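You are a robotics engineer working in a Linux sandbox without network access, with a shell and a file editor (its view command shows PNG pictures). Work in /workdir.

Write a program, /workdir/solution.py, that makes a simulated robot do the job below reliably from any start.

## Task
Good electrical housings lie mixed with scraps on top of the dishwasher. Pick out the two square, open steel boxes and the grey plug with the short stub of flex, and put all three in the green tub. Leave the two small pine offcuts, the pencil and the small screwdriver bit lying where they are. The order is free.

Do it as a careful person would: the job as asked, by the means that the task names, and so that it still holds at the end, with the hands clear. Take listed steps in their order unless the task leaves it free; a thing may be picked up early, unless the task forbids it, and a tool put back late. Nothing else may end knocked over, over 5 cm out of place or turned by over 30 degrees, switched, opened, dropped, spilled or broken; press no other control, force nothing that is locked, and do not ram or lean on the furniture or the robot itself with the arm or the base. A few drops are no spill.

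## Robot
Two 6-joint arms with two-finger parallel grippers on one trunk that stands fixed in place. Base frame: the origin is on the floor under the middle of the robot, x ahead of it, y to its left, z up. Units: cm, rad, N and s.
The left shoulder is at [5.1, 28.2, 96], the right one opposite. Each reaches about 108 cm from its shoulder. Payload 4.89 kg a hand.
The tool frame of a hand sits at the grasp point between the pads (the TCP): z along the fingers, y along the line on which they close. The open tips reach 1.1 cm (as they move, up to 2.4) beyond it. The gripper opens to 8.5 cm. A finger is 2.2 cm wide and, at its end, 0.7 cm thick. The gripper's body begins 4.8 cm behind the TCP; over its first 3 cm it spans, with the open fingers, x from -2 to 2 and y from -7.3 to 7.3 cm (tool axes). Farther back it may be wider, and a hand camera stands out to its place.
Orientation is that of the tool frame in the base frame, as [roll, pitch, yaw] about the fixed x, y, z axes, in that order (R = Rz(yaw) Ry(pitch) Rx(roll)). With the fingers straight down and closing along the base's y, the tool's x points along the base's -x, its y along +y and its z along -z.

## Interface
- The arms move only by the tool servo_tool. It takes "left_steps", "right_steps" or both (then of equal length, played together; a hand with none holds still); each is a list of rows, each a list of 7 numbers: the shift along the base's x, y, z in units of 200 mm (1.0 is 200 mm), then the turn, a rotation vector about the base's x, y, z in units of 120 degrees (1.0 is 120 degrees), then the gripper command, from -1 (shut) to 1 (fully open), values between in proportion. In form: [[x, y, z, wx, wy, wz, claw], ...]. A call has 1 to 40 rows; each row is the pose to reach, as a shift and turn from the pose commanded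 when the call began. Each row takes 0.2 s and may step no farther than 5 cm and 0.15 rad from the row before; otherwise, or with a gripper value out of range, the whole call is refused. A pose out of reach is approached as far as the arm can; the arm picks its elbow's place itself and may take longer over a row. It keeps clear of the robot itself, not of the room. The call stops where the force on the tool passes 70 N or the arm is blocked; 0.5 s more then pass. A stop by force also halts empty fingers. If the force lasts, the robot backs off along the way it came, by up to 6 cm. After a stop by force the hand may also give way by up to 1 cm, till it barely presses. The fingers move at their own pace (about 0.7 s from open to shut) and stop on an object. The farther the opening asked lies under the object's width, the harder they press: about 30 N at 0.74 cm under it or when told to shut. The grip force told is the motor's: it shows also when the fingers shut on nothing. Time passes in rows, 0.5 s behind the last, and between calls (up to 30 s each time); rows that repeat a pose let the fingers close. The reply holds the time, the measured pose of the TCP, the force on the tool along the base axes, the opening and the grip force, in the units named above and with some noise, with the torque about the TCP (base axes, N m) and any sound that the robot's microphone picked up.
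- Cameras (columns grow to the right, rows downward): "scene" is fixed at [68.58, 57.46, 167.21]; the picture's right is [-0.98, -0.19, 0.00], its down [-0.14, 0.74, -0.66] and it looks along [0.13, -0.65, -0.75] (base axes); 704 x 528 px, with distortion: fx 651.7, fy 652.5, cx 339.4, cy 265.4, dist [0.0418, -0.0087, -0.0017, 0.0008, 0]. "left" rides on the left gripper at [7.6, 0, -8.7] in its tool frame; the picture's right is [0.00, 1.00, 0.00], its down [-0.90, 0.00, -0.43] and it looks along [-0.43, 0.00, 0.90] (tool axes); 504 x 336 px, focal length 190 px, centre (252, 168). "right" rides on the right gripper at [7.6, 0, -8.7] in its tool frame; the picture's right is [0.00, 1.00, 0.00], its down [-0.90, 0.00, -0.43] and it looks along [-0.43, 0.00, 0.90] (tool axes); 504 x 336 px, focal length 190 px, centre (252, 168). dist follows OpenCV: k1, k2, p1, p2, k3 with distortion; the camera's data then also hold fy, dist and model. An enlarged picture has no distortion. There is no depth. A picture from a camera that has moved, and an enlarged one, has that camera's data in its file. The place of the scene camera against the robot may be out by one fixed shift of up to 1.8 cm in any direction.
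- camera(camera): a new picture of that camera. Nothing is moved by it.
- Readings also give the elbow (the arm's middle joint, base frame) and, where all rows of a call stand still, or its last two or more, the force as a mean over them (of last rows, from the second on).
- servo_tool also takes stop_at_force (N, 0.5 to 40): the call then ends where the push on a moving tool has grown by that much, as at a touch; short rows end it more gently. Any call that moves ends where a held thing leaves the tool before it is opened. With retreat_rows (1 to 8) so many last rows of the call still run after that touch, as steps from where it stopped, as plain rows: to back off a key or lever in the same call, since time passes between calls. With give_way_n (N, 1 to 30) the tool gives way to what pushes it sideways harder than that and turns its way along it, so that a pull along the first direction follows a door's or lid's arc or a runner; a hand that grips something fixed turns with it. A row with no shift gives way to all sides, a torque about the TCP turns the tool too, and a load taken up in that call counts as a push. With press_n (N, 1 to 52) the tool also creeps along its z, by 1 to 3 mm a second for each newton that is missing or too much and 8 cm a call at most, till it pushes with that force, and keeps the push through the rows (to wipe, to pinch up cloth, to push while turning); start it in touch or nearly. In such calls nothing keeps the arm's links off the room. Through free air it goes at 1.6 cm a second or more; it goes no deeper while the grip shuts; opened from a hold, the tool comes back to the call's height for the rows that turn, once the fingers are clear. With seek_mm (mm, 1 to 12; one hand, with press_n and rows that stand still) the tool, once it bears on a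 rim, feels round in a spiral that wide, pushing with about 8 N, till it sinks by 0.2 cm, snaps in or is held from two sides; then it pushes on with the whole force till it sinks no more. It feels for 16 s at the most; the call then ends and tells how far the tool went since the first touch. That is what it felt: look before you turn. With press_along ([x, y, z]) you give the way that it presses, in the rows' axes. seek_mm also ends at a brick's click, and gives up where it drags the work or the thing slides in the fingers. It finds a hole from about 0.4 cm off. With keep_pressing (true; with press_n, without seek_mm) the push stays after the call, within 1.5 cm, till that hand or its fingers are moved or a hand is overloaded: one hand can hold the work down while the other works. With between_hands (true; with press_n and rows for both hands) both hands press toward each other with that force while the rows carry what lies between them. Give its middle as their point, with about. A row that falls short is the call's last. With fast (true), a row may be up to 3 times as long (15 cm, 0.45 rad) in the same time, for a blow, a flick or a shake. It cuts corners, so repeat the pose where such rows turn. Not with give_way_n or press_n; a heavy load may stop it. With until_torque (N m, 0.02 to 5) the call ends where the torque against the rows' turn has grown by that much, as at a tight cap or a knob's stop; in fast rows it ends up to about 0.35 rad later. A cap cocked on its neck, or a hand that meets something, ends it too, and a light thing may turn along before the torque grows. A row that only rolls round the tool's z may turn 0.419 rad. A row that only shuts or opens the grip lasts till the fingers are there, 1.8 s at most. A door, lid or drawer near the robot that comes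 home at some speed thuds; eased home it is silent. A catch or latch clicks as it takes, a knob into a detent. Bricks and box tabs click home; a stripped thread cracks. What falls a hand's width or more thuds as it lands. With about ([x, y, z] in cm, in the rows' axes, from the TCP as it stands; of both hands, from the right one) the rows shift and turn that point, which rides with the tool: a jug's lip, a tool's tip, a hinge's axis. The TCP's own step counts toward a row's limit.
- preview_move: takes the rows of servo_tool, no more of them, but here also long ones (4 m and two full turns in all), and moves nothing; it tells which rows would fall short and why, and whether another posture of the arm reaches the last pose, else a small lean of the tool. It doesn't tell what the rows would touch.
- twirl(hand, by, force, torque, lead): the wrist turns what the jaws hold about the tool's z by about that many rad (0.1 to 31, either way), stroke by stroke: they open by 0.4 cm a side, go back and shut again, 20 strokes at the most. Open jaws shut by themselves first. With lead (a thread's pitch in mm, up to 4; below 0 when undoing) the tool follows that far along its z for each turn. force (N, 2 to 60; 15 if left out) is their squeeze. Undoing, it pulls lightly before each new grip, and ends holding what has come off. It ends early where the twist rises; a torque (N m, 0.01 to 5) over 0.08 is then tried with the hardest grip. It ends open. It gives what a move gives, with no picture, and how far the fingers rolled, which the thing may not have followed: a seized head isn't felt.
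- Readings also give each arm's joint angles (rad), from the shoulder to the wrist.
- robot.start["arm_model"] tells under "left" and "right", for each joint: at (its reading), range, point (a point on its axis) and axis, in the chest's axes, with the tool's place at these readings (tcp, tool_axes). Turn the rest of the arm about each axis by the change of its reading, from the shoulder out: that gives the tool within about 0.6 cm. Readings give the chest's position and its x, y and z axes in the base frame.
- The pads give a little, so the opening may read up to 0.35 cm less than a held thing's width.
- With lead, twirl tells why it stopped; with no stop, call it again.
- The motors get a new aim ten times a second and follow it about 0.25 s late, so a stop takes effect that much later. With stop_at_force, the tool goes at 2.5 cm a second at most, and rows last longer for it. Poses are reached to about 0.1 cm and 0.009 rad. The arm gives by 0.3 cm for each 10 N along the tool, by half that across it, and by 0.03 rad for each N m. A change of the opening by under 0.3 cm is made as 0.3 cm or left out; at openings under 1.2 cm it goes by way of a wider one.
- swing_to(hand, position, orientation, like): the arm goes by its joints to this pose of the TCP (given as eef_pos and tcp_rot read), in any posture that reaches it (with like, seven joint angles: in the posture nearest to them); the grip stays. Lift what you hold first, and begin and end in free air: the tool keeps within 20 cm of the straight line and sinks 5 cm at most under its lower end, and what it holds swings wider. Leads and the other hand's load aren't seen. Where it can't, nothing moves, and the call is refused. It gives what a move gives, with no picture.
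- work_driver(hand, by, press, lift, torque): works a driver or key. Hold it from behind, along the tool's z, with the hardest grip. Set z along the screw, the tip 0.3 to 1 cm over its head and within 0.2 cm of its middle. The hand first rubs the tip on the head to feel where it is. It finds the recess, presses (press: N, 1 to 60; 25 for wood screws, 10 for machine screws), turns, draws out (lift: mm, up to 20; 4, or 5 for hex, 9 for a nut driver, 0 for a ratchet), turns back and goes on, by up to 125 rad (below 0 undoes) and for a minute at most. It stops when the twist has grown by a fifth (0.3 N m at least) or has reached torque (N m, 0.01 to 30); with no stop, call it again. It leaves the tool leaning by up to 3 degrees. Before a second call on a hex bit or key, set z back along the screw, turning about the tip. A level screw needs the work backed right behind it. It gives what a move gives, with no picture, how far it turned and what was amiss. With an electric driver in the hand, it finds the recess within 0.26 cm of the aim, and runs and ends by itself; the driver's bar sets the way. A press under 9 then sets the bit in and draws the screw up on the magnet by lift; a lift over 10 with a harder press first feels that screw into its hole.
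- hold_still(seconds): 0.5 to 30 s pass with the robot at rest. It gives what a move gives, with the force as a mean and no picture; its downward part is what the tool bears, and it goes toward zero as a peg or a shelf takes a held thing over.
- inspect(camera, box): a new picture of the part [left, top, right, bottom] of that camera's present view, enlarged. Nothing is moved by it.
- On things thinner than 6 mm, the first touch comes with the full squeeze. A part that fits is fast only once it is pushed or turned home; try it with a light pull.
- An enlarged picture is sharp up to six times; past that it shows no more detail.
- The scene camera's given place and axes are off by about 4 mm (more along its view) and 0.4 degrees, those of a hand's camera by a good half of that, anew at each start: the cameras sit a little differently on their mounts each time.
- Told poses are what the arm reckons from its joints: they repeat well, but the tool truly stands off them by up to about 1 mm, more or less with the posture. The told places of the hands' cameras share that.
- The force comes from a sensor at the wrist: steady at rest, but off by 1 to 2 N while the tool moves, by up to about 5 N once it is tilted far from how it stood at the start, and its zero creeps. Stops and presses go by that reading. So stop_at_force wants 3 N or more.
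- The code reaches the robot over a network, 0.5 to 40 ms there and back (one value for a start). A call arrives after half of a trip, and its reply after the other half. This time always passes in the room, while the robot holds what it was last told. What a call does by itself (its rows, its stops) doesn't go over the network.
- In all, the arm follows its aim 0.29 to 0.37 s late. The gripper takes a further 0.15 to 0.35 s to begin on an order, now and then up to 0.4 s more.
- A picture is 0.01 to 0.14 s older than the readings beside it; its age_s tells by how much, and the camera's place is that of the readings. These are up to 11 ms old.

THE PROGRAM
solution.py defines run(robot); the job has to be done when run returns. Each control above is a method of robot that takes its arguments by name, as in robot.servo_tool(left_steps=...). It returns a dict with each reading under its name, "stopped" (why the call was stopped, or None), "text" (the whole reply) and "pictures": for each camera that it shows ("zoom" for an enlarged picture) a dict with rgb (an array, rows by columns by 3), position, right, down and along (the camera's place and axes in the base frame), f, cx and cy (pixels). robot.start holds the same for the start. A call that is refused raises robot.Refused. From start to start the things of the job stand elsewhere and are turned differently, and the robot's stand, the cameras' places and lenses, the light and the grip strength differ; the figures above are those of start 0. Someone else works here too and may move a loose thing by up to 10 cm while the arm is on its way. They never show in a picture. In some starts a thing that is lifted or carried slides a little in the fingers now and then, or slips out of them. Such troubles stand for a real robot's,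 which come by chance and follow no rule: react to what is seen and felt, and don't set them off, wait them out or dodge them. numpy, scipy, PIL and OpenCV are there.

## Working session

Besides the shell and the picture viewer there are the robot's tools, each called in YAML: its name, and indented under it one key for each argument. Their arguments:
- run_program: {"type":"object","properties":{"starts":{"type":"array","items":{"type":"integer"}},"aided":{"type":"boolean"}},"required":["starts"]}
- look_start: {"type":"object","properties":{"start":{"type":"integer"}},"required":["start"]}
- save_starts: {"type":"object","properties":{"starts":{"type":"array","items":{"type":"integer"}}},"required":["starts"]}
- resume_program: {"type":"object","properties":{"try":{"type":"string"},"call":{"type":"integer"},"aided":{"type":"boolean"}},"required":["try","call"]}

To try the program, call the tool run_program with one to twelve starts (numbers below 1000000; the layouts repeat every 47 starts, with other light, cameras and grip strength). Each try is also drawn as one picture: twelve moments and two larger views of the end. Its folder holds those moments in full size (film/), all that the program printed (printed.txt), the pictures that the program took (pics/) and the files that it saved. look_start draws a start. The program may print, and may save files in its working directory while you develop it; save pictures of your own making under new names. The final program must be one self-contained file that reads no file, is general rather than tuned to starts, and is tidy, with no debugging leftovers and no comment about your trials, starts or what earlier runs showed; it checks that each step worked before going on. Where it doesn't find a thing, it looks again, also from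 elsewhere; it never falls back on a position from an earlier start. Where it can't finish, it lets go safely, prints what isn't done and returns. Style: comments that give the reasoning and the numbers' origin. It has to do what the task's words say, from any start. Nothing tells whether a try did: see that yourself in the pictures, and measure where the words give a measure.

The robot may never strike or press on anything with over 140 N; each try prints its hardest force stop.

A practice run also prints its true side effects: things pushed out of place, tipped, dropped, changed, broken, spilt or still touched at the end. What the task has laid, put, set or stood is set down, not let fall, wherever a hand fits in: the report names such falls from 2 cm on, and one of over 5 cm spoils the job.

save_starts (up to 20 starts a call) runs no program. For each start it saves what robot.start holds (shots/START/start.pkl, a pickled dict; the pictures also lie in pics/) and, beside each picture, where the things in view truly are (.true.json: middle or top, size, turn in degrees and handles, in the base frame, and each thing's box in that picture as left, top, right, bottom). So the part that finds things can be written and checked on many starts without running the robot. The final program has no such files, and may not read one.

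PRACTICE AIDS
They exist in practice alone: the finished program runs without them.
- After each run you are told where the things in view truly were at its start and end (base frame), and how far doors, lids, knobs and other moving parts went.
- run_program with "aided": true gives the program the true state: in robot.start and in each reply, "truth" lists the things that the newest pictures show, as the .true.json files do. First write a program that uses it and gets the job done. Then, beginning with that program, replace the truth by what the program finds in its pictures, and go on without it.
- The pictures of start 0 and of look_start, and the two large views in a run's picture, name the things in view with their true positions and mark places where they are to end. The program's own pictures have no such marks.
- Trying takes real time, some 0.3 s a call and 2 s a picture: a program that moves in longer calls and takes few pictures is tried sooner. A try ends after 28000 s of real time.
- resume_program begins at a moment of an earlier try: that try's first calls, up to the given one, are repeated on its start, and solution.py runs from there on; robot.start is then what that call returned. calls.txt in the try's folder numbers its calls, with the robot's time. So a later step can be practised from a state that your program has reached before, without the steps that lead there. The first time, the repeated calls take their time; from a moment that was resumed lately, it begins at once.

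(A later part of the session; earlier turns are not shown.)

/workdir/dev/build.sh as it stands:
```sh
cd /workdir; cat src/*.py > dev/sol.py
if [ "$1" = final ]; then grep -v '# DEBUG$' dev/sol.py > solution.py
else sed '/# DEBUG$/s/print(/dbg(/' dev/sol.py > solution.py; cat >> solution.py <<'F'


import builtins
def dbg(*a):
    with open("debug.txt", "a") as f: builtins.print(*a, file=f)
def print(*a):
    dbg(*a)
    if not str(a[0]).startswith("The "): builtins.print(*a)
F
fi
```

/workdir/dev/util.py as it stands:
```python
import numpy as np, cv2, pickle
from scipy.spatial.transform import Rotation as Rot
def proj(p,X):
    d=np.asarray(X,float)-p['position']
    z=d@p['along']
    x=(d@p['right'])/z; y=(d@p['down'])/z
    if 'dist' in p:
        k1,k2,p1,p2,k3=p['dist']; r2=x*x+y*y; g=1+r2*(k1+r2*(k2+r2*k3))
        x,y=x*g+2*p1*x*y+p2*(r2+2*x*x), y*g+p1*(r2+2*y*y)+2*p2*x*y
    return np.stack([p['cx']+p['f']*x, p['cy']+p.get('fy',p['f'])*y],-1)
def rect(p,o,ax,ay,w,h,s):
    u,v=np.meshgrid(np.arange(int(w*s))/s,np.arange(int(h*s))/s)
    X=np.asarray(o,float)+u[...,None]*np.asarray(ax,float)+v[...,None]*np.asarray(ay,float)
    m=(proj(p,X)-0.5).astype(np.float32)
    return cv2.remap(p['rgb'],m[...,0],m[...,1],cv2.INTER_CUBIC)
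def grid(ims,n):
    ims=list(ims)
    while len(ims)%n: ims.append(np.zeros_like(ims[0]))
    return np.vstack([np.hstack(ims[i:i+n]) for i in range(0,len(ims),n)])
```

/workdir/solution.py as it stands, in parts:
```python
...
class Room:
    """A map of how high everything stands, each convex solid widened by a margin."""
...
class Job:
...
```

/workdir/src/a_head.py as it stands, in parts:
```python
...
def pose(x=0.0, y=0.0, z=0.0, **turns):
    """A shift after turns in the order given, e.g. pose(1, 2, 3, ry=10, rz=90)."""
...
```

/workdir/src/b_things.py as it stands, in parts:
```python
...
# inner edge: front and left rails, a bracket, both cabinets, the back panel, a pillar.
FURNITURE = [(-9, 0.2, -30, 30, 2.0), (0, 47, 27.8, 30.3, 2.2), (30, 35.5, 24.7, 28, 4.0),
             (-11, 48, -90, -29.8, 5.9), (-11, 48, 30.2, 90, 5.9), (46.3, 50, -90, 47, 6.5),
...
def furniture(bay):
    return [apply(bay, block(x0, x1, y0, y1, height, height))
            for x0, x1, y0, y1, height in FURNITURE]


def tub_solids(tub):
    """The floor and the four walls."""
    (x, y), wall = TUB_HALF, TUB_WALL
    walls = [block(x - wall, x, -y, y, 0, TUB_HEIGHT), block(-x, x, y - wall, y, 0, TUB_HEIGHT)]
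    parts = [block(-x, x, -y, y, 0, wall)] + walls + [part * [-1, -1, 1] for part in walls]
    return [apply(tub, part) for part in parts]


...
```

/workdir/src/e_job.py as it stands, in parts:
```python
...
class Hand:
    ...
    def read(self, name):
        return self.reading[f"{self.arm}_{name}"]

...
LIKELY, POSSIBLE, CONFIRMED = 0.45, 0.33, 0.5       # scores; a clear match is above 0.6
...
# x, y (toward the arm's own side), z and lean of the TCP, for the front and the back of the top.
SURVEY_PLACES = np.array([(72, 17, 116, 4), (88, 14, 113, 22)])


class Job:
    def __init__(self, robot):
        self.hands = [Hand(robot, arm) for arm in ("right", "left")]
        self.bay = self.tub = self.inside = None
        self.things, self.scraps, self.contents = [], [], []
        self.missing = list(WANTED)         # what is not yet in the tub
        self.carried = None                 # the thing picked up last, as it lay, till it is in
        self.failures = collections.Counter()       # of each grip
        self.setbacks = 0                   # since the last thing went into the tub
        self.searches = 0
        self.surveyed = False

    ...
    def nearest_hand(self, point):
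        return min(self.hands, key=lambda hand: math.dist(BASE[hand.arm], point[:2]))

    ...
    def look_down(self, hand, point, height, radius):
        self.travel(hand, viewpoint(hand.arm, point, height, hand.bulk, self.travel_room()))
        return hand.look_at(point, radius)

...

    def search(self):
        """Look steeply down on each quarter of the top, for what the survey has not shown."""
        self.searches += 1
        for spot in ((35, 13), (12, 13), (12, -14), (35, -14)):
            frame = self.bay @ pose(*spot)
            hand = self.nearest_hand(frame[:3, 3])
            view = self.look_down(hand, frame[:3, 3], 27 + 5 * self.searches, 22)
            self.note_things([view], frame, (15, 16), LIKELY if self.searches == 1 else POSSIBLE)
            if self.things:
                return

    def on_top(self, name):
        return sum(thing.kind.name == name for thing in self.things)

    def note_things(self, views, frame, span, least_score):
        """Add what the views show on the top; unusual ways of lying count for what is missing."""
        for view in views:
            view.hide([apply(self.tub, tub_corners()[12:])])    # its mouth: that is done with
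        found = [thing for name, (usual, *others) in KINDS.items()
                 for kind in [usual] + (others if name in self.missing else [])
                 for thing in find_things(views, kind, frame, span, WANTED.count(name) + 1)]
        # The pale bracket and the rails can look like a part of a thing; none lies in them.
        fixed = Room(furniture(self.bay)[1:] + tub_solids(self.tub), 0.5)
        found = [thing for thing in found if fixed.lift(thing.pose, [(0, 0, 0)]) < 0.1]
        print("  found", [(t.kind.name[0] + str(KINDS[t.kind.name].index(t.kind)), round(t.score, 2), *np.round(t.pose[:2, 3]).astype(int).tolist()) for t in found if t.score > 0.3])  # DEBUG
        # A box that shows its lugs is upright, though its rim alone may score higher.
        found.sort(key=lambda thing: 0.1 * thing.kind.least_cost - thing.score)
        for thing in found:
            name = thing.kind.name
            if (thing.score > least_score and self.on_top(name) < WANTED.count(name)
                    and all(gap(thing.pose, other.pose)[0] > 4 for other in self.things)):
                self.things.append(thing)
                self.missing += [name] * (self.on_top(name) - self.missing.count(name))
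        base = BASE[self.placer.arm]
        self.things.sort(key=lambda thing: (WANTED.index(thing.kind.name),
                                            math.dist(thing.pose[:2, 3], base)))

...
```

```bash
cd /workdir; cat dev/x3.py; cat > dev/x4.py <<'F'


_survey = Job.survey
def _blind(self):
    _survey(self)
    if not self.searches:
        self.things = [t for t in self.things if t.kind.name != "plug"]
Job.survey = _blind
F
bash dev/build.sh; cat dev/x4.py >> solution.py
```

```text
job_run = run
def run(robot):
    """Stage a bad landing, then do the ordinary job."""
    job = Job(robot)
    job.survey()
    key = tuple(np.round(robot.start["left_eef_pos"][:2], 1))
    rng = np.random.default_rng(int(abs(key[0] * 1000 + key[1] * 10)) + SEED)
    scraps = sorted(job.scraps, key=lambda s: -cv2.contourArea(s[:, :2].astype(np.float32)))[:3]
    scraps.sort(key=lambda s: s[:, 0].mean())       # two offcuts, then the pencil
    plans = [(job.things[0], 0), (job.things[-1], 1)] if rng.random() < .5 else [(job.things[0], 1), (job.things[-1], 0)]
    for thing, which in plans:
        try:
            hand = min(job.hands, key=lambda h: job.best_grip(h, thing)[1])
            grip = job.best_grip(hand, thing)[0]
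            room = Room(job.solids(but=thing), 1.0)
            for _ in range(500):
                a = rng.uniform(0, 6.28); r = rng.uniform(2, 4.0) * (1 if thing.kind.name == "box" else .8)
                c = scraps[which][:, :2].mean(0) + r * np.array([np.cos(a), np.sin(a)])
                if RAIL and which == 0: c = job.bay[:2, 3] + [rng.uniform(-3, 2.5), rng.uniform(-12, 12)]
                frame = pose(*c, TOP + 2.1, rz=rng.uniform(0, 360))
                if grip_fits(hand.arm, frame, grip, room) and room.lift(frame, np.vstack(thing.kind.parts)) < 0: break
            job.pick(hand, thing, grip)
            job.travel(hand, pose(z=3) @ frame @ grip.tool); hand.straight(frame @ grip.tool, .5)
            hand.kind = None; hand.set_opening(FULL_OPENING if grip.width > 2 else 5)
            job.things.append(Thing(thing.kind, frame, 1))
            hand.straight(hand.tool @ pose(z=-HOVER), LOADED_STEP)
        except Setback as e:
            builtins.print("staging:", e)
    job.withdraw()
    r = robot.camera(camera="scene")
    builtins.print("staged", [(t["name"][:6], t["centre"], t["tilt"]) for t in r["truth"] if t["tilt"] or t["centre"][2] > 83.2 and "tub" not in t["name"] and "dish" not in t["name"]])
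    robot.start = {**robot.start, **job.hands[0].reading, **{k: v for k, v in job.hands[1].reading.items()}}
    last = robot.hold_still(seconds=0.5)
    robot.start = {**robot.start, **last}
    dbg("==== job")
    job_run(robot)
```

run_program:
  starts: [48,52,58]
  aided: true

```text
start 48: the program ran to its end; ended at 235 s after 89 calls; force stops 0; side effects: none; picture: runs/020_start48/film.png
truly, at the start (base frame, cm): single steel back box middle [76.1, 11.7, 82.9], turned 22.0 degrees; green tub middle [93.1, 10.0, 88.4], turned 91.0 degrees; single steel back box middle [86.1, -19.7, 82.9], turned 101.0 degrees; plug with a flex stub middle [76.2, -21.5, 82.4], turned 10.0 degrees
truly, at the end (base frame, cm): single steel back box middle [93.4, 5.5, 83.3], turned 1.0 degrees; green tub middle [93.1, 9.8, 88.4], turned 91.0 degrees; single steel back box middle [93.2, 12.4, 85.0], turned -179.0 degrees; plug with a flex stub middle [93.4, 11.7, 88.8], turned 5.0 degrees
truly, parts that move: built-in dishwasher program dial turns from 0 (shut) to 240 (open) degrees: 0 at the start, 0 to 0 on the way, 0 at the end; top peninsula drawer slides from 0 (shut) to 400 (open) mm: 0 at the start, 0 to 0 on the way, 0 at the end
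Both boxes and the plug are in the tub.

start 52: the program ran to its end; ended at 457 s after 180 calls; force stops 0; side effects: none; picture: runs/020_start52/film.png
truly, at the start (base frame, cm): single steel back box middle [72.4, 16.2, 82.9], turned -9.0 degrees; green tub middle [88.6, 13.3, 88.4], turned 146.0 degrees; single steel back box middle [92.1, -23.5, 82.9], turned -75.0 degrees; plug with a flex stub middle [72.8, -24.5, 82.4], turned 85.0 degrees
truly, at the end (base frame, cm): single steel back box middle [86.1, 15.5, 83.3], turned -124.0 degrees; green tub middle [88.6, 13.3, 88.4], turned 146.0 degrees; single steel back box middle [84.9, 15.1, 86.8], turned -124.0 degrees; plug with a flex stub middle [89.8, 14.2, 86.3], turned -136.0 degrees
truly, parts that move: built-in dishwasher program dial turns from 0 (shut) to 240 (open) degrees: 0 at the start, 0 to 0 on the way, 0 at the end; top peninsula drawer slides from 0 (shut) to 400 (open) mm: 0 at the start, 0 to 0 on the way, 0 at the end; built-in dishwasher door turns from 0 (shut) to 88 (open) degrees: -0 at the start, -0 to -0 on the way, -0 at the end
Looking again, as the box slipped from the left hand.
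Looking again, as the box slipped from the left hand.
Looking again, as the fingers met something on the way to the plug.
Looking again, as the plug slipped from the left hand.
Both boxes and the plug are in the tub.

start 58: the program ran to its end; ended at 275 s after 103 calls; force stops 0; side effects: none; picture: runs/020_start58/film.png
truly, at the start (base frame, cm): single steel back box middle [94.2, 14.5, 82.9], turned 108.0 degrees; green tub middle [92.9, -0.5, 88.4], turned -3.0 degrees; single steel back box middle [94.5, -26.7, 82.9], turned 104.0 degrees; plug with a flex stub middle [76.2, -25.2, 82.4], turned -14.0 degrees
truly, at the end (base frame, cm): single steel back box middle [91.5, -0.5, 86.8], turned -91.0 degrees; green tub middle [92.9, -0.5, 88.4], turned -3.0 degrees; single steel back box middle [89.8, -0.1, 83.3], turned -93.0 degrees; plug with a flex stub middle [91.5, -0.4, 89.7], turned -105.0 degrees
truly, parts that move: built-in dishwasher program dial turns from 0 (shut) to 240 (open) degrees: 0 at the start, 0 to 0 on the way, 0 at the end; top peninsula drawer slides from 0 (shut) to 400 (open) mm: 0 at the start, 0 to 0 on the way, 0 at the end; built-in dishwasher door turns from 0 (shut) to 88 (open) degrees: -0 at the start, -0 to -0 on the way, -0 at the end
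Both boxes and the plug are in the tub.
```

```bash
cd /workdir; cat runs/020_start52/debug.txt | cut -c1-260; echo; grep -E 'found|The' runs/020_start48/debug.txt runs/020_start58/debug.txt | cut -c1-260
```

```text
  tub [88.6 13.3] 0.04
  found [('b0', 0.9, 72, 16), ('b0', 0.69, 92, -24), ('b1', 0.86, 72, 16), ('b1', 0.73, 92, -23), ('b1', 0.34, 70, -26), ('b2', 0.43, 68, -25), ('b2', 0.4, 70, 12), ('b2', 0.33, 71, 18), ('p0', 0.79, 69, -25), ('p1', 0.45, 69, -25)]
  tub [88.9 13.2] 0.06
  inside 0 0
  choose box [np.float64(0.02), np.float64(0.0)]
  close box 0.89 [72.  16.7] [0.5 1. ] tub 0.06
  shut 0.26 27.5 [0.0, -0.4, 0.8]
  entry 0.11
  in tub lowest 0.0 short -0.0 False [  89.   14.   86.   -0.    0. -124.] [0.1, -0.2, -0.4]
  tub [88.9 13.1] 0.14
  inside 1 52.56
The box is in the tub.
  choose box [np.float64(0.04), inf]
  close box 0.9 [ 91.8 -23.2] [0.3 1. ] tub 0.0
  shut 0.26 27.0 [0.5, -0.2, 0.6]
  laid [ 74.8 -13.2] -0.01 [-0.3, -0.2, 0.1]
  choose box [np.float64(0.04), np.float64(0.02)]
  close box 0.88 [ 74.8 -13.2] [0. 1.] tub 0.0
  shut 0.26 27.6 [0.3, 0.7, 0.0]
  slip [ 71. -14.  87.] [75. -8. 91.] 0.0 stopped in row 5 (left hand): the held thing left the tool; the commanded pose is now the measured one None
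Looking again, as the box slipped from the left hand.
  tub [88.6 13.3] 0.09
  found [('b0', 0.58, 74, -12), ('b1', 0.74, 74, -12), ('b1', 0.33, 68, -26), ('b2', 0.45, 68, -25), ('p0', 0.79, 69, -25), ('p1', 0.46, 69, -25)]
  choose box [np.float64(0.04), np.float64(0.06)]
  close box 0.94 [ 74.3 -13.1] [0.7 0. ] tub 0.11
  shut 0.26 27.6 [0.1, 0.0, 0.7]
  slip [ 71. -14.  85.] [ 71. -14.  87.] 0.0 stopped in row 6 (left hand): the held thing left the tool; the commanded pose is now the measured one None
Looking again, as the box slipped from the left hand.
  tub [88.5 13.2] 0.07
  found [('b0', 0.7, 74, -13), ('b1', 0.82, 74, -13), ('b2', 0.36, 72, -11), ('p0', 0.71, 69, -25), ('p1', 0.44, 69, -25)]
  choose box [np.float64(0.04), np.float64(0.53)]
  close box 0.93 [ 74.3 -12.4] [0.6 1. ] tub 0.0
  shut 0.26 28.0 [0.1, 0.7, 0.0]
  entry 0.12
  in tub lowest 3.5 short 0.0 False [  89.   13.   89.   -8.    5. -123.] [0.4, 0.5, 1.0]
  tub [88.8 13.1] 0.18
  inside 1 56.32
The box is in the tub.
  tub [88.6 13.4] 0.1
  found [('p0', 0.78, 69, -25), ('p1', 0.47, 69, -25)]
  found []
  found []
  found [('p0', 0.9, 69, -25), ('p0', 0.33, 63, -28), ('p1', 0.45, 69, -25), ('p1', 0.34, 64, -23)]
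  choose plug [np.float64(8.04), np.float64(8.53)]
  close plug 0.93 [ 69.4 -25.5] [0.5 0. ] tub 0.0
Looking again, as the fingers met something on the way to the plug.
  tub [88.5 13.3] 0.1
  found [('p0', 0.79, 69, -25), ('p1', 0.46, 69, -25)]
  choose plug [np.float64(8.05), np.float64(8.53)]
  close plug 0.74 [ 69.1 -25.1] [0.4 0. ] tub 0.0
  shut 0.59 30.4 [0.7, 0.0, 0.7]
  laid [ 74.8 -11.2] 0.0 [0.2, 0.2, 1.0]
  choose plug [np.float64(0.01), np.float64(0.03)]
  close plug 0.91 [ 74.2 -11.3] [0.6 0. ] tub 0.0
  shut 5.02 31.9 [0.5, 0.3, 0.0]
  slip [ 75. -11.  84.] [ 75. -11.  86.] 3.93 stopped in row 6 (left hand): the held thing left the tool; the commanded pose is now the measured one None
Looking again, as the plug slipped from the left hand.
  tub [88.5 13.2] 0.09
  found [('p0', 0.73, 74, -11), ('p1', 0.47, 74, -11)]
  choose plug [np.float64(0.08), np.float64(0.06)]
  close plug 0.89 [ 74.2 -10.8] [0.5 0. ] tub 0.0
  shut 5.02 31.5 [0.4, 0.3, -0.2]
  entry 0.23
  in tub lowest 3.5 short 3.8 True [89. 12. 88. -3. -1. 30.] [0.9, 0.3, 1.0]
  tub [88.8 13.1] 0.22
  inside 2 46.88
The plug is in the tub.
  tub [88.5 13.3] 0.12
  found []
Both boxes and the plug are in the tub.

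runs/020_start48/debug.txt:  found [('b0', 0.9, 76, 12), ('b0', 0.82, 86, -20), ('b1', 0.8, 86, -20), ('b1', 0.89, 76, 12), ('b2', 0.34, 74, 14), ('b2', 0.31, 84, -14), ('b2', 0.35, 74, 7), ('p0', 0.77, 74, -18), ('p1', 0.39, 74, -18)]
runs/020_start48/debug.txt:The box is in the tub.
runs/020_start48/debug.txt:The box is in the tub.
runs/020_start48/debug.txt:  found [('p0', 0.77, 74, -18), ('p1', 0.37, 74, -18)]
runs/020_start48/debug.txt:  found []
runs/020_start48/debug.txt:  found []
runs/020_start48/debug.txt:  found [('p0', 0.9, 74, -18), ('p1', 0.42, 74, -18)]
runs/020_start48/debug.txt:The plug is in the tub.
runs/020_start48/debug.txt:  found []
runs/020_start58/debug.txt:  found [('b0', 0.82, 94, 14), ('b0', 0.61, 94, -27), ('b1', 0.78, 94, 14), ('b1', 0.6, 94, -26), ('b1', 0.44, 75, -20), ('b2', 0.39, 73, -21), ('p0', 0.76, 76, -22), ('p1', 0.37, 76, -22)]
runs/020_start58/debug.txt:The box is in the tub.
runs/020_start58/debug.txt:The box is in the tub.
runs/020_start58/debug.txt:  found [('p0', 0.73, 76, -22), ('p1', 0.37, 76, -21)]
runs/020_start58/debug.txt:  found []
runs/020_start58/debug.txt:  found []
runs/020_start58/debug.txt:  found [('p0', 0.89, 76, -21), ('p0', 0.33, 68, -13), ('p1', 0.4, 76, -21)]
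runs/020_start58/debug.txt:The plug is in the tub.
runs/020_start58/debug.txt:  found []
```

View /workdir/runs/020_start52/film.png

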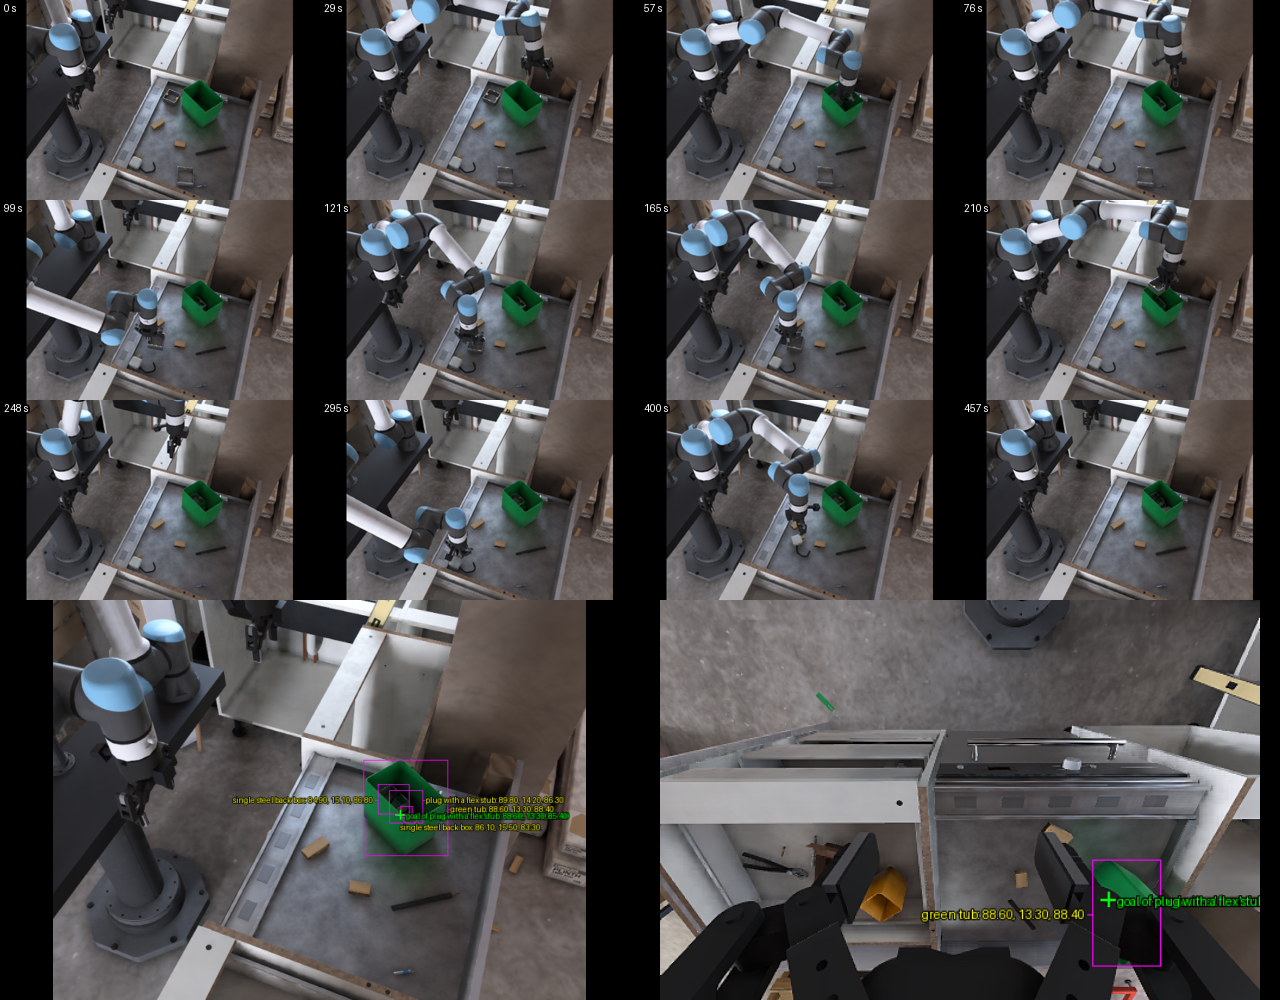

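```bash
cd /workdir; bash dev/build.sh; printf '\nSEED, RAIL = 0, True\n' >> solution.py; cat dev/x3.py >> solution.py
```

```text
(no output)
```

run_program:
  starts: [47,49,51,54,56]
  aided: true

```text
start 47: the program ran to its end; ended at 442 s after 172 calls; force stops 0; side effects: none; picture: runs/021_start47/film.png
truly, at the start (base frame, cm): single steel back box middle [85.0, 13.4, 82.9], turned 98.0 degrees; green tub middle [102.1, 16.9, 88.4], turned -7.0 degrees; single steel back box middle [93.4, -11.8, 82.9], turned 93.0 degrees; plug with a flex stub middle [81.3, -15.1, 82.4], turned 146.0 degrees
truly, at the end (base frame, cm): single steel back box middle [106.0, 16.2, 83.3], turned -99.0 degrees; green tub middle [102.1, 16.9, 88.4], turned -7.0 degrees; single steel back box middle [98.6, 17.5, 83.3], turned 80.0 degrees; plug with a flex stub middle [103.8, 15.7, 86.2], turned -97.0 degrees
truly, parts that move: built-in dishwasher program dial turns from 0 (shut) to 240 (open) degrees: 0 at the start, 0 to 0 on the way, 0 at the end; built-in dishwasher door turns from 0 (shut) to 88 (open) degrees: -0 at the start, -0 to -0 on the way, -0 at the end
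staging: the fingers did not close on the box
staging: the plug slipped from the right hand
staged [('plug w', [73.5, -8.8, 83.3], 19)]
Looking again, as the box slipped from the left hand.
Looking again, as the plug slipped from the right hand.
Looking again, as the plug is not where it lay.
Both boxes and the plug are in the tub.

start 49: the program ran to its end; ended at 531 s after 209 calls; force stops 0; side effects: none; picture: runs/021_start49/film.png
truly, at the start (base frame, cm): single steel back box middle [78.2, 21.2, 82.9], turned 21.0 degrees; green tub middle [99.7, 15.9, 88.4], turned 29.0 degrees; single steel back box middle [99.2, -13.2, 82.9], turned -13.0 degrees; plug with a flex stub middle [71.4, -12.3, 82.4], turned -147.0 degrees
truly, at the end (base frame, cm): single steel back box middle [63.6, 3.1, 84.3], turned -99.0 degrees; green tub middle [99.7, 15.9, 88.4], turned 29.0 degrees; single steel back box middle [103.2, 17.4, 83.3], turned 122.0 degrees; plug with a flex stub middle [107.3, 0.8, 83.0], turned 76.0 degrees
truly, parts that move: built-in dishwasher power button slides from 0 (shut) to 2 (open) mm: -0 at the start, -0 to -0 on the way, -0 at the end; built-in dishwasher program dial turns from 0 (shut) to 240 (open) degrees: 0 at the start, 0 to 0 on the way, 0 at the end; built-in dishwasher start button slides from 0 (shut) to 2 (open) mm: -0 at the start, -0 to -0 on the way, -0 at the end; built-in dishwasher door turns from 0 (shut) to 88 (open) degrees: -0 at the start, -0 to -0 on the way, -0 at the end
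staged [('single', [63.6, 3.1, 84.3], 8), ('plug w', [107.3, 0.8, 83.0], 6)]
Looking again, as the box slipped from the left hand.
Looking again, as the box slipped from the left hand.
Looking again, as no hand can grip the plug.
Looking again, as no hand can grip the plug.
Looking again, as no hand can grip the plug.
Looking again, as no hand can grip the plug.
Looking again, as no hand can grip the plug.
Looking again, as no hand can grip the plug.
Looking again, as no hand can grip the plug.
Looking again, as no hand can grip the plug.
Looking again, as no hand can grip the plug.
Looking again, as no hand can grip the plug.
Not done. Not known to be in the tub: box, plug.

start 51: the program ran to its end; ended at 453 s after 174 calls; force stops 0; side effects: none; picture: runs/021_start51/film.png
truly, at the start (base frame, cm): single steel back box middle [85.9, 15.6, 82.9], turned 160.0 degrees; green tub middle [104.1, 16.8, 88.4], turned 174.0 degrees; single steel back box middle [94.2, -13.3, 82.9], turned -177.0 degrees; plug with a flex stub middle [79.1, -17.1, 82.4], turned -21.0 degrees
truly, at the end (base frame, cm): single steel back box middle [107.4, 17.2, 83.3], turned 84.0 degrees; green tub middle [104.1, 16.8, 88.4], turned 174.0 degrees; single steel back box middle [105.5, 17.2, 86.8], turned 82.0 degrees; plug with a flex stub middle [65.8, -15.3, 84.0], turned 16.0 degrees
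truly, parts that move: built-in dishwasher program dial turns from 0 (shut) to 240 (open) degrees: 0 at the start, 0 to 0 on the way, 0 at the end; built-in dishwasher door turns from 0 (shut) to 88 (open) degrees: -0 at the start, -0 to -0 on the way, -0 at the end
staging: the box slipped from the left hand
staged [('plug w', [65.8, -15.3, 84.0], 11)]
Looking again, as the box slipped from the left hand.
Looking again, as the tub is not where it stood.
Looking again, as no hand can grip the plug.
Looking again, as no hand can grip the plug.
Not done. Not known to be in the tub: plug.

start 54: the program ran to its end; ended at 402 s after 154 calls; force stops 0; side effects: none; picture: runs/021_start54/film.png
truly, at the start (base frame, cm): single steel back box middle [76.2, 20.2, 82.9], turned -94.0 degrees; green tub middle [98.4, 12.8, 88.4], turned 16.0 degrees; single steel back box middle [84.0, -15.6, 82.9], turned -5.0 degrees; plug with a flex stub middle [71.6, -24.2, 82.4], turned 17.0 degrees
truly, at the end (base frame, cm): single steel back box middle [94.2, 11.8, 83.3], turned 106.0 degrees; green tub middle [98.4, 12.8, 88.4], turned 16.0 degrees; single steel back box middle [101.4, 13.3, 84.9], turned -74.0 degrees; plug with a flex stub middle [99.6, 13.0, 87.3], turned -93.0 degrees
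truly, parts that move: built-in dishwasher program dial turns from 0 (shut) to 240 (open) degrees: 0 at the start, 0 to 0 on the way, 0 at the end; top peninsula drawer slides from 0 (shut) to 400 (open) mm: 0 at the start, 0 to 0 on the way, 0 at the end; built-in dishwasher door turns from 0 (shut) to 88 (open) degrees: -0 at the start, -0 to -0 on the way, -0 at the end
staged [('single', [80.8, -5.5, 83.8], 15), ('plug w', [71.8, 6.4, 83.1], 9)]
Looking again, as the fingers met something on the way to the plug.
Looking again, as the fingers met something on the way to the plug.
Both boxes and the plug are in the tub.

start 56: the program ran to its end; ended at 346 s after 133 calls; force stops 0; side effects: none; picture: runs/021_start56/film.png
truly, at the start (base frame, cm): single steel back box middle [72.0, 13.3, 82.9], turned -41.0 degrees; green tub middle [87.2, 11.7, 88.4], turned -98.0 degrees; single steel back box middle [88.7, -26.1, 82.9], turned 77.0 degrees; plug with a flex stub middle [74.9, -15.1, 82.4], turned -157.0 degrees
truly, at the end (base frame, cm): single steel back box middle [86.6, 7.3, 83.3], turned 82.0 degrees; green tub middle [87.2, 11.6, 88.4], turned -98.0 degrees; single steel back box middle [87.9, 15.5, 83.3], turned 173.0 degrees; plug with a flex stub middle [87.9, 11.2, 88.1], turned 160.0 degrees
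truly, parts that move: built-in dishwasher program dial turns from 0 (shut) to 240 (open) degrees: 0 at the start, 0 to 0 on the way, 0 at the end; built-in dishwasher door turns from 0 (shut) to 88 (open) degrees: -0 at the start, -0 to -0 on the way, -0 at the end; top peninsula drawer slides from 0 (shut) to 400 (open) mm: 0 at the start, 0 to 0 on the way, 0 at the end
staged [('single', [67.6, -17.4, 84.3], 19), ('plug w', [90.1, -11.9, 83.1], 9)]
Both boxes and the plug are in the tub.
```

```bash
cd /workdir; sed -n '/==== job/,$p' runs/021_start49/debug.txt | cut -c1-230 | head -40; echo;  sed -n '/==== job/,$p' runs/021_start51/debug.txt | cut -c1-230 | grep -E 'found|choose|Look'; ls runs/021_start51/pics | tail -30; cat dev/g.py
```

```text
==== job
  tub [99.5 16.2] 0.07
  found [('b0', 0.81, 99, -13), ('b1', 0.78, 99, -13), ('b2', 0.3, 96, -12), ('p0', 0.64, 104, 1), ('p1', 0.38, 104, 1)]
  tub [99.8 15.8] 0.03
  inside 0 0
  choose box [np.float64(1.01), np.float64(5.0)]
  close box 0.93 [ 99.  -13.3] [0.1 1. ] tub 0.0
  shut 0.28 18.9 [0.3, -0.4, -0.2]
  laid [82.5 12.5] 0.32 [-0.9, -0.8, -0.3]
  choose box [np.float64(0.51), np.float64(0.0)]
  close box 0.89 [82.5 12.4] [0.1 1. ] tub 0.1
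  shut 0.28 18.3 [0.1, -0.6, 0.5]
  slip [82. 16. 85.] [82. 16. 87.] 0.0 stopped in row 6 (left hand): the held thing left the tool; the commanded pose is now the measured one None
Looking again, as the box slipped from the left hand.
  tub [99.6 16.2] 0.07
  found [('b0', 0.93, 82, 12), ('b1', 0.91, 82, 12), ('b2', 0.38, 81, 11), ('b2', 0.37, 81, 8), ('p0', 0.65, 104, 1), ('p1', 0.41, 104, 1)]
  tub [99.8 15.8] 0.03
  inside 0 0.0
  choose box [np.float64(0.51), np.float64(0.01)]
  close box 0.89 [82.5 12.5] [0. 0.] tub 0.1
  shut 0.28 18.2 [0.3, -0.3, 0.6]
  slip [82. 16. 85.] [82. 16. 87.] 0.0 stopped in row 6 (left hand): the held thing left the tool; the commanded pose is now the measured one None
Looking again, as the box slipped from the left hand.
  tub [99.7 16.1] 0.08
  found [('b0', 0.89, 82, 13), ('b1', 0.87, 82, 13), ('b2', 0.33, 81, 11), ('p0', 0.66, 104, 1), ('p1', 0.41, 104, 1)]
  tub [99.8 15.8] 0.03
  inside 0 0.0
  choose box [np.float64(0.51), np.float64(0.01)]
  close box 0.91 [82.5 12.5] [0.1 1. ] tub 0.16
  shut 0.28 18.5 [0.4, -0.1, 0.4]
  entry 0.05
  in tub lowest -0.0 short 0.4 True [103.  17.  89.  19. -35. 118.] [-0.6, 0.7, 2.7]
  tub [99.8 15.9] 0.11
  inside 1 60.6
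The box is in the tub.
  choose plug [inf, inf]
Looking again, as no hand can grip the plug.
  tub [99.5 16.1] 0.08
  found [('p0', 0.6, 104, 1), ('p1', 0.38, 104, 1)]
  choose plug [inf, inf]

  found [('b0', 0.61, 94, -13), ('b0', 0.59, 86, 13), ('b1', 0.73, 86, 13), ('b1', 0.68, 94, -13), ('b2', 0.32, 70, 26)]
  choose box [np.float64(1.03), np.float64(0.01)]
Looking again, as the box slipped from the left hand.
  found [('b0', 0.62, 94, -13), ('b0', 0.6, 87, 13), ('b1', 0.7, 94, -13), ('b1', 0.69, 87, 13), ('b2', 0.32, 84, 9)]
  choose box [np.float64(1.03), np.float64(0.01)]
  choose box [np.float64(0.5), np.float64(2.01)]
Looking again, as the tub is not where it stood.
  found [('b0', 0.61, 94, -13), ('b1', 0.69, 94, -13)]
  choose box [np.float64(0.5), np.float64(2.01)]
  choose box [np.float64(0.5), np.float64(0.02)]
  found []
  found []
  found []
  found [('p0', 0.39, 64, -12)]
  found []
  found []
  found []
  found [('p0', 0.71, 63, -12)]
  choose plug [inf, inf]
Looking again, as no hand can grip the plug.
  found []
  found []
  found [('p0', 0.32, 64, 19)]
  found [('p0', 0.72, 63, -12)]
  choose plug [inf, inf]
Looking again, as no hand can grip the plug.
  found []
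170_zoom.json
170_zoom.png
173_zoom.json
173_zoom.png
175_zoom.json
175_zoom.png
179_zoom.json
179_zoom.png
181_zoom.json
181_zoom.png
183_zoom.json
183_zoom.png
186_zoom.json
186_zoom.png
188_zoom.json
188_zoom.png
191_zoom.json
191_zoom.png
193_zoom.json
193_zoom.png
196_zoom.json
196_zoom.png
198_zoom.json
198_zoom.png
201_zoom.json
201_zoom.png
204_zoom.json
204_zoom.png
206_zoom.json
206_zoom.png
import sys; sys.path.insert(0,'/workdir/dev')
import cv2,glob
from util import grid
d=glob.glob(f'/workdir/runs/{sys.argv[1]}*')[0]
fs=sorted(glob.glob(d+'/pics/*_zoom.png')+[f for f in glob.glob(d+'/pics/*_left.png')+glob.glob(d+'/pics/*_right.png') if '000_' not in f])
if len(sys.argv)>2: fs=[f for n in sys.argv[2:] for f in fs if int(f.split('/')[-1][:3])==int(n)]
ims=[]
for f in fs:
    im=cv2.imread(f); cv2.putText(im,f.split('/')[-1][:3],(4,16),0,.6,(0,255,255),2); ims.append(im)
g=grid(ims,3 if len(ims)<=9 else 5)
if g.shape[1]>1600: g=cv2.resize(g,None,fx=1600/g.shape[1],fy=1600/g.shape[1],interpolation=cv2.INTER_AREA)
cv2.imwrite('/workdir/dev/v.png',g)
```

View /workdir/runs/021_start49/film.png

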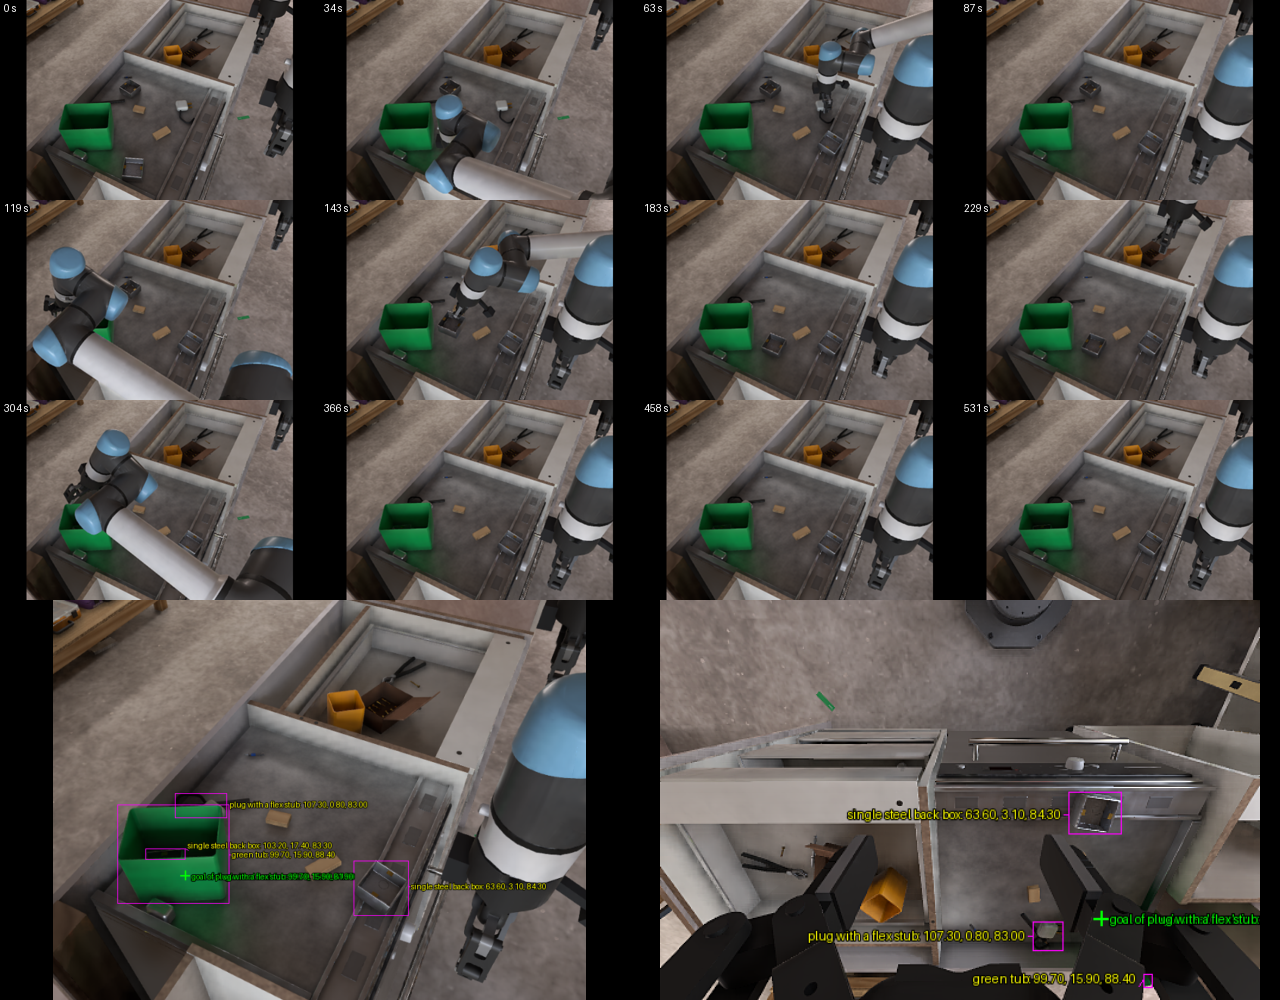

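```bash
cd /workdir; python - <<'F'
import re
p='src/e_job.py'; s=open(p).read()
old=s[s.index('    def search(self):'):s.index('    def on_top(self, name):')]
new='''    def search(self):
        """Look steeply down on one area after another, for what the survey has not shown."""
        for x, y, z, depth in SEARCH_AREAS:
            frame = self.bay @ pose(x, y, z)
            hand = self.nearest_hand(frame[:3, 3])
            view = self.look_down(hand, frame[:3, 3], 32 + 5 * self.searches, 22)
            self.note_things([view], frame, (depth, 16), POSSIBLE if self.searches else LIKELY)
            if self.things:
                break
        if all(thing.score < CONFIRMED for thing in self.things):
            self.searches += 1

'''
s=s.replace(old,new)
s=s.replace('''SURVEY_PLACES = np.array([(72, 17, 116, 4), (88, 14, 113, 22)])
''','''SURVEY_PLACES = np.array([(72, 17, 116, 4), (88, 14, 113, 22)])
# The middle and half the depth of each quarter of the top and each half of the front rail, on
# which a fallen thing may have come to rest.
SEARCH_AREAS = [(35, 13, 0, 15), (12, 13, 0, 15), (12, -14, 0, 15), (35, -14, 0, 15),
                (-4, -14, RAIL_HEIGHT, 6), (-4, 13, RAIL_HEIGHT, 6)]
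''')
s=s.replace('fixed = Room(furniture(self.bay)[1:] + tub_solids(self.tub), 0.5)','fixed = Room(furniture(self.bay) + tub_solids(self.tub), 0.5)')
s=s.replace("        self.searches = 0\n","        self.searches = 0                   # that have shown nothing clear\n")
open(p,'w').write(s)
p='src/b_things.py'; s=open(p).read()
s=s.replace('FURNITURE = [(-9, 0.2, -30, 30, 2.0), (0, 47','FURNITURE = [(-9, 0.2, -30, 30, RAIL_HEIGHT), (0, 47')
open(p,'w').write(s)
p='src/a_head.py'; s=open(p).read()
open(p,'w').write(s)
F
grep -n "SCRAP_HEIGHT = " src/*; sed -i 's/^SCRAP_HEIGHT = 1.5 .*/&\nRAIL_HEIGHT = 2.0                   # of the steel channel along the front/' src/b_things.py; sed -n 10,24p src/b_things.py; bash dev/build.sh; printf '\nSEED, RAIL = 0, True\n' >> solution.py; sed 's/rng.uniform(-3, 2.5)/rng.uniform(-4, 1.0)/; s/^    for thing, which in plans:/    for thing, which in [p for p in plans if p[1] == 0]:/' dev/x3.py >> solution.py
```

```text
src/b_things.py:14:SCRAP_HEIGHT = 1.5                  # the offcuts are the tallest scraps
PLUG_HALF, PLUG_HEIGHT = 2.5, 2.4
PIN_LENGTH, PIN_WIDTH, PINS_HALF, FLEX_WIDTH = 1.9, 0.65, 1.4, 0.7
FLEX = np.array([(-1.1, -2.6), (-1.8, -5.1), (-1.6, -6.0), (-0.1, -8.2), (1.4, -8.55),
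                 (2.3, -8.2), (3.8, -6.8)])
SCRAP_HEIGHT = 1.5                  # the offcuts are the tallest scraps
RAIL_HEIGHT = 2.0                   # of the steel channel along the front

# What stands round the top, as x0, x1, y0, y1, height, from the middle of the front rail's
# inner edge: front and left rails, a bracket, both cabinets, the back panel, a pillar.
FURNITURE = [(-9, 0.2, -30, 30, RAIL_HEIGHT), (0, 47, 27.8, 30.3, 2.2), (30, 35.5, 24.7, 28, 4.0),
             (-11, 48, -90, -29.8, 5.9), (-11, 48, 30.2, 90, 5.9), (46.3, 50, -90, 47, 6.5),
             (20, 52, 46, 90, 150)]
BAY_MIDDLE = np.array([23.0, -1.0])
BAY_HALF = np.array([23.0, 28.8])
```

run_program:
  starts: [49,51,53,55,57,60]
  aided: true

```text
start 49: the program ran to its end; ended at 866 s after 330 calls; force stops 0; side effects: none; picture: runs/022_start49/film.png
truly, at the start (base frame, cm): single steel back box middle [78.2, 21.2, 82.9], turned 21.0 degrees; green tub middle [99.7, 15.9, 88.4], turned 29.0 degrees; single steel back box middle [99.2, -13.2, 82.9], turned -13.0 degrees; plug with a flex stub middle [71.4, -12.3, 82.4], turned -147.0 degrees
truly, at the end (base frame, cm): single steel back box middle [62.6, 3.3, 84.5], turned -98.0 degrees; green tub middle [99.7, 15.9, 88.4], turned 29.0 degrees; single steel back box middle [97.2, 14.1, 83.3], turned -62.0 degrees; plug with a flex stub middle [99.8, 18.2, 84.5], turned -72.0 degrees
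truly, parts that move: built-in dishwasher power button slides from 0 (shut) to 2 (open) mm: -0 at the start, -0 to -0 on the way, -0 at the end; built-in dishwasher program dial turns from 0 (shut) to 240 (open) degrees: 0 at the start, 0 to 0 on the way, 0 at the end; built-in dishwasher start button slides from 0 (shut) to 2 (open) mm: -0 at the start, -0 to -0 on the way, -0 at the end; built-in dishwasher door turns from 0 (shut) to 88 (open) degrees: -0 at the start, -0 to -0 on the way, -0 at the end
staged [('single', [62.6, 3.3, 84.5], 0)]
Looking again, as the box slipped from the right hand.
Looking again, as the box slipped from the right hand.
Looking again, as the plug slipped from the left hand.
Looking again, as the plug slipped from the left hand.
Looking again, as the plug slipped from the left hand.
Looking again, as the plug slipped from the left hand.
Looking again, as the fingers did not close on the box.
Looking again, as the box is not where it lay.
Looking again, as the fingers did not close on the box.
Looking again, as the box is not where it lay.
Not done. Not known to be in the tub: box.

start 51: the program ran to its end; ended at 354 s after 142 calls; force stops 0; side effects: none; picture: runs/022_start51/film.png
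truly, at the start (base frame, cm): single steel back box middle [85.9, 15.6, 82.9], turned 160.0 degrees; green tub middle [104.1, 16.8, 88.4], turned 174.0 degrees; single steel back box middle [94.2, -13.3, 82.9], turned -177.0 degrees; plug with a flex stub middle [79.1, -17.1, 82.4], turned -21.0 degrees
truly, at the end (base frame, cm): single steel back box middle [107.7, 17.5, 83.3], turned 84.0 degrees; green tub middle [104.0, 16.8, 88.4], turned 174.0 degrees; single steel back box middle [100.2, 18.4, 84.9], turned 84.0 degrees; plug with a flex stub middle [105.3, 17.7, 88.1], turned -89.0 degrees
truly, parts that move: built-in dishwasher program dial turns from 0 (shut) to 240 (open) degrees: 0 at the start, 0 to 0 on the way, 0 at the end; built-in dishwasher door turns from 0 (shut) to 88 (open) degrees: -0 at the start, -0 to -0 on the way, -0 at the end
staging: the fingers did not close on the plug
staged []
Looking again, as the box slipped from the left hand.
Looking again, as the tub is not where it stood.
Both boxes and the plug are in the tub.

start 53: the program ran to its end; ended at 861 s after 334 calls; force stops 0; side effects: none; picture: runs/022_start53/film.png
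truly, at the start (base frame, cm): single steel back box middle [80.3, 24.9, 82.9], turned -146.0 degrees; green tub middle [101.4, 19.7, 88.4], turned 26.0 degrees; single steel back box middle [91.1, -15.7, 82.9], turned -131.0 degrees; plug with a flex stub middle [74.3, -12.1, 82.4], turned 43.0 degrees
truly, at the end (base frame, cm): single steel back box middle [64.7, 14.7, 84.4], turned -161.0 degrees; green tub middle [101.4, 19.7, 88.4], turned 26.0 degrees; single steel back box middle [104.8, 20.7, 83.3], turned 115.0 degrees; plug with a flex stub middle [101.6, 19.3, 86.6], turned -67.0 degrees
truly, parts that move: built-in dishwasher program dial turns from 0 (shut) to 240 (open) degrees: 0 at the start, 0 to 0 on the way, 0 at the end; built-in dishwasher door turns from 0 (shut) to 88 (open) degrees: -0 at the start, -0 to -0 on the way, -0 at the end
staged [('single', [64.7, 14.7, 84.4], 9)]
Looking again, as the fingers did not close on the box.
Looking again, as the box is not where it lay.
Looking again, as the box is not where it lay.
Looking again, as the box is not where it lay.
Looking again, as the box is not where it lay.
Looking again, as the box is not where it lay.
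Looking again, as the fingers did not close on the box.
Looking again, as the box is not where it lay.
Looking again, as the box is not where it lay.
Looking again, as the box is not where it lay.
Not done. Not known to be in the tub: box, box.

start 55: the program ran to its end; ended at 334 s after 128 calls; force stops 0; side effects: none; picture: runs/022_start55/film.png
truly, at the start (base frame, cm): single steel back box middle [81.0, 6.7, 82.9], turned 5.0 degrees; green tub middle [95.0, 16.3, 88.4], turned 0.0 degrees; single steel back box middle [89.5, -9.6, 82.9], turned 177.0 degrees; plug with a flex stub middle [80.5, -26.6, 82.4], turned 97.0 degrees; pine offcut middle [71.0, 6.3, 81.9], turned 60.0 degrees
truly, at the end (base frame, cm): single steel back box middle [99.3, 16.8, 83.3], turned -90.0 degrees; green tub middle [95.1, 16.3, 88.4], turned 0.0 degrees; single steel back box middle [91.7, 15.2, 83.3], turned -89.0 degrees; plug with a flex stub middle [95.8, 17.1, 86.7], turned -99.0 degrees
truly, parts that move: built-in dishwasher program dial turns from 0 (shut) to 240 (open) degrees: 0 at the start, 0 to 0 on the way, 0 at the end; top peninsula drawer slides from 0 (shut) to 400 (open) mm: 0 at the start, 0 to 0 on the way, 0 at the end
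staging: the box slipped from the right hand
staged []
Looking again, as the box slipped from the left hand.
Looking again, as the plug slipped from the left hand.
Both boxes and the plug are in the tub.

start 57: the program ran to its end; ended at 712 s after 267 calls; force stops 0; side effects: none; picture: runs/022_start57/film.png
truly, at the start (base frame, cm): single steel back box middle [76.4, 20.5, 82.9], turned -94.0 degrees; green tub middle [90.5, 12.9, 88.4], turned 94.0 degrees; single steel back box middle [95.9, -22.1, 82.9], turned 112.0 degrees; plug with a flex stub middle [76.9, -14.1, 82.4], turned 113.0 degrees
truly, at the end (base frame, cm): single steel back box middle [92.7, 9.5, 90.3], turned -86.0 degrees; green tub middle [90.6, 12.8, 88.4], turned 94.0 degrees; single steel back box middle [91.7, 10.0, 83.3], turned -176.0 degrees; plug with a flex stub middle [91.3, 13.9, 86.4], turned -177.0 degrees
truly, parts that move: built-in dishwasher program dial turns from 0 (shut) to 240 (open) degrees: 0 at the start, 0 to 0 on the way, 0 at the end; built-in dishwasher door turns from 0 (shut) to 88 (open) degrees: -0 at the start, -0 to -0 on the way, -0 at the end; top peninsula drawer slides from 0 (shut) to 400 (open) mm: 0 at the start, 0 to 0 on the way, 0 at the end; built-in dishwasher power button slides from 0 (shut) to 2 (open) mm: -0 at the start, -0 to -0 on the way, -0 at the end; built-in dishwasher start button slides from 0 (shut) to 2 (open) mm: -0 at the start, -0 to -0 on the way, -0 at the end
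staged [('single', [64.6, -8.2, 84.4], 9)]
Looking again, as the fingers did not close on the box.
Looking again, as the fingers did not close on the box.
Looking again, as the box is not where it lay.
Looking again, as the fingers did not close on the box.
Looking again, as the box is not where it lay.
Not done. Not known to be in the tub: box.

start 60: the program ran to its end; ended at 745 s after 282 calls; force stops 0; side effects: none; picture: runs/022_start60/film.png
truly, at the start (base frame, cm): single steel back box middle [78.4, 4.1, 82.9], turned 101.0 degrees; green tub middle [98.1, 7.4, 88.4], turned 84.0 degrees; single steel back box middle [92.1, -23.7, 82.9], turned -70.0 degrees; plug with a flex stub middle [72.8, -21.4, 82.4], turned -102.0 degrees
truly, at the end (base frame, cm): single steel back box middle [98.4, 3.3, 85.2], turned -6.0 degrees; green tub middle [98.1, 7.4, 88.4], turned 84.0 degrees; single steel back box middle [99.0, 11.1, 83.3], turned -9.0 degrees; plug with a flex stub middle [98.6, 6.7, 85.1], turned -6.0 degrees
truly, parts that move: built-in dishwasher program dial turns from 0 (shut) to 240 (open) degrees: 0 at the start, 0 to 0 on the way, 0 at the end; built-in dishwasher door turns from 0 (shut) to 88 (open) degrees: -0 at the start, -0 to -0 on the way, -0 at the end; top peninsula drawer slides from 0 (shut) to 400 (open) mm: 0 at the start, 0 to 0 on the way, 0 at the end; built-in dishwasher power button slides from 0 (shut) to 2 (open) mm: -0 at the start, -0 to -0 on the way, -0 at the end; built-in dishwasher start button slides from 0 (shut) to 2 (open) mm: -0 at the start, -0 to -0 on the way, -0 at the end
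staged [('single', [63.1, -9.8, 84.2], 8)]
Looking again, as the box slipped from the right hand.
Looking again, as the fingers met something on the way to the box.
Looking again, as the plug slipped from the right hand.
Looking again, as the box slipped from the left hand.
Looking again, as the box is not where it lay.
Looking again, as the box is not where it lay.
Looking again, as the box is not where it lay.
Looking again, as the fingers did not close on the box.
Not done. Not known to be in the tub: box.
```

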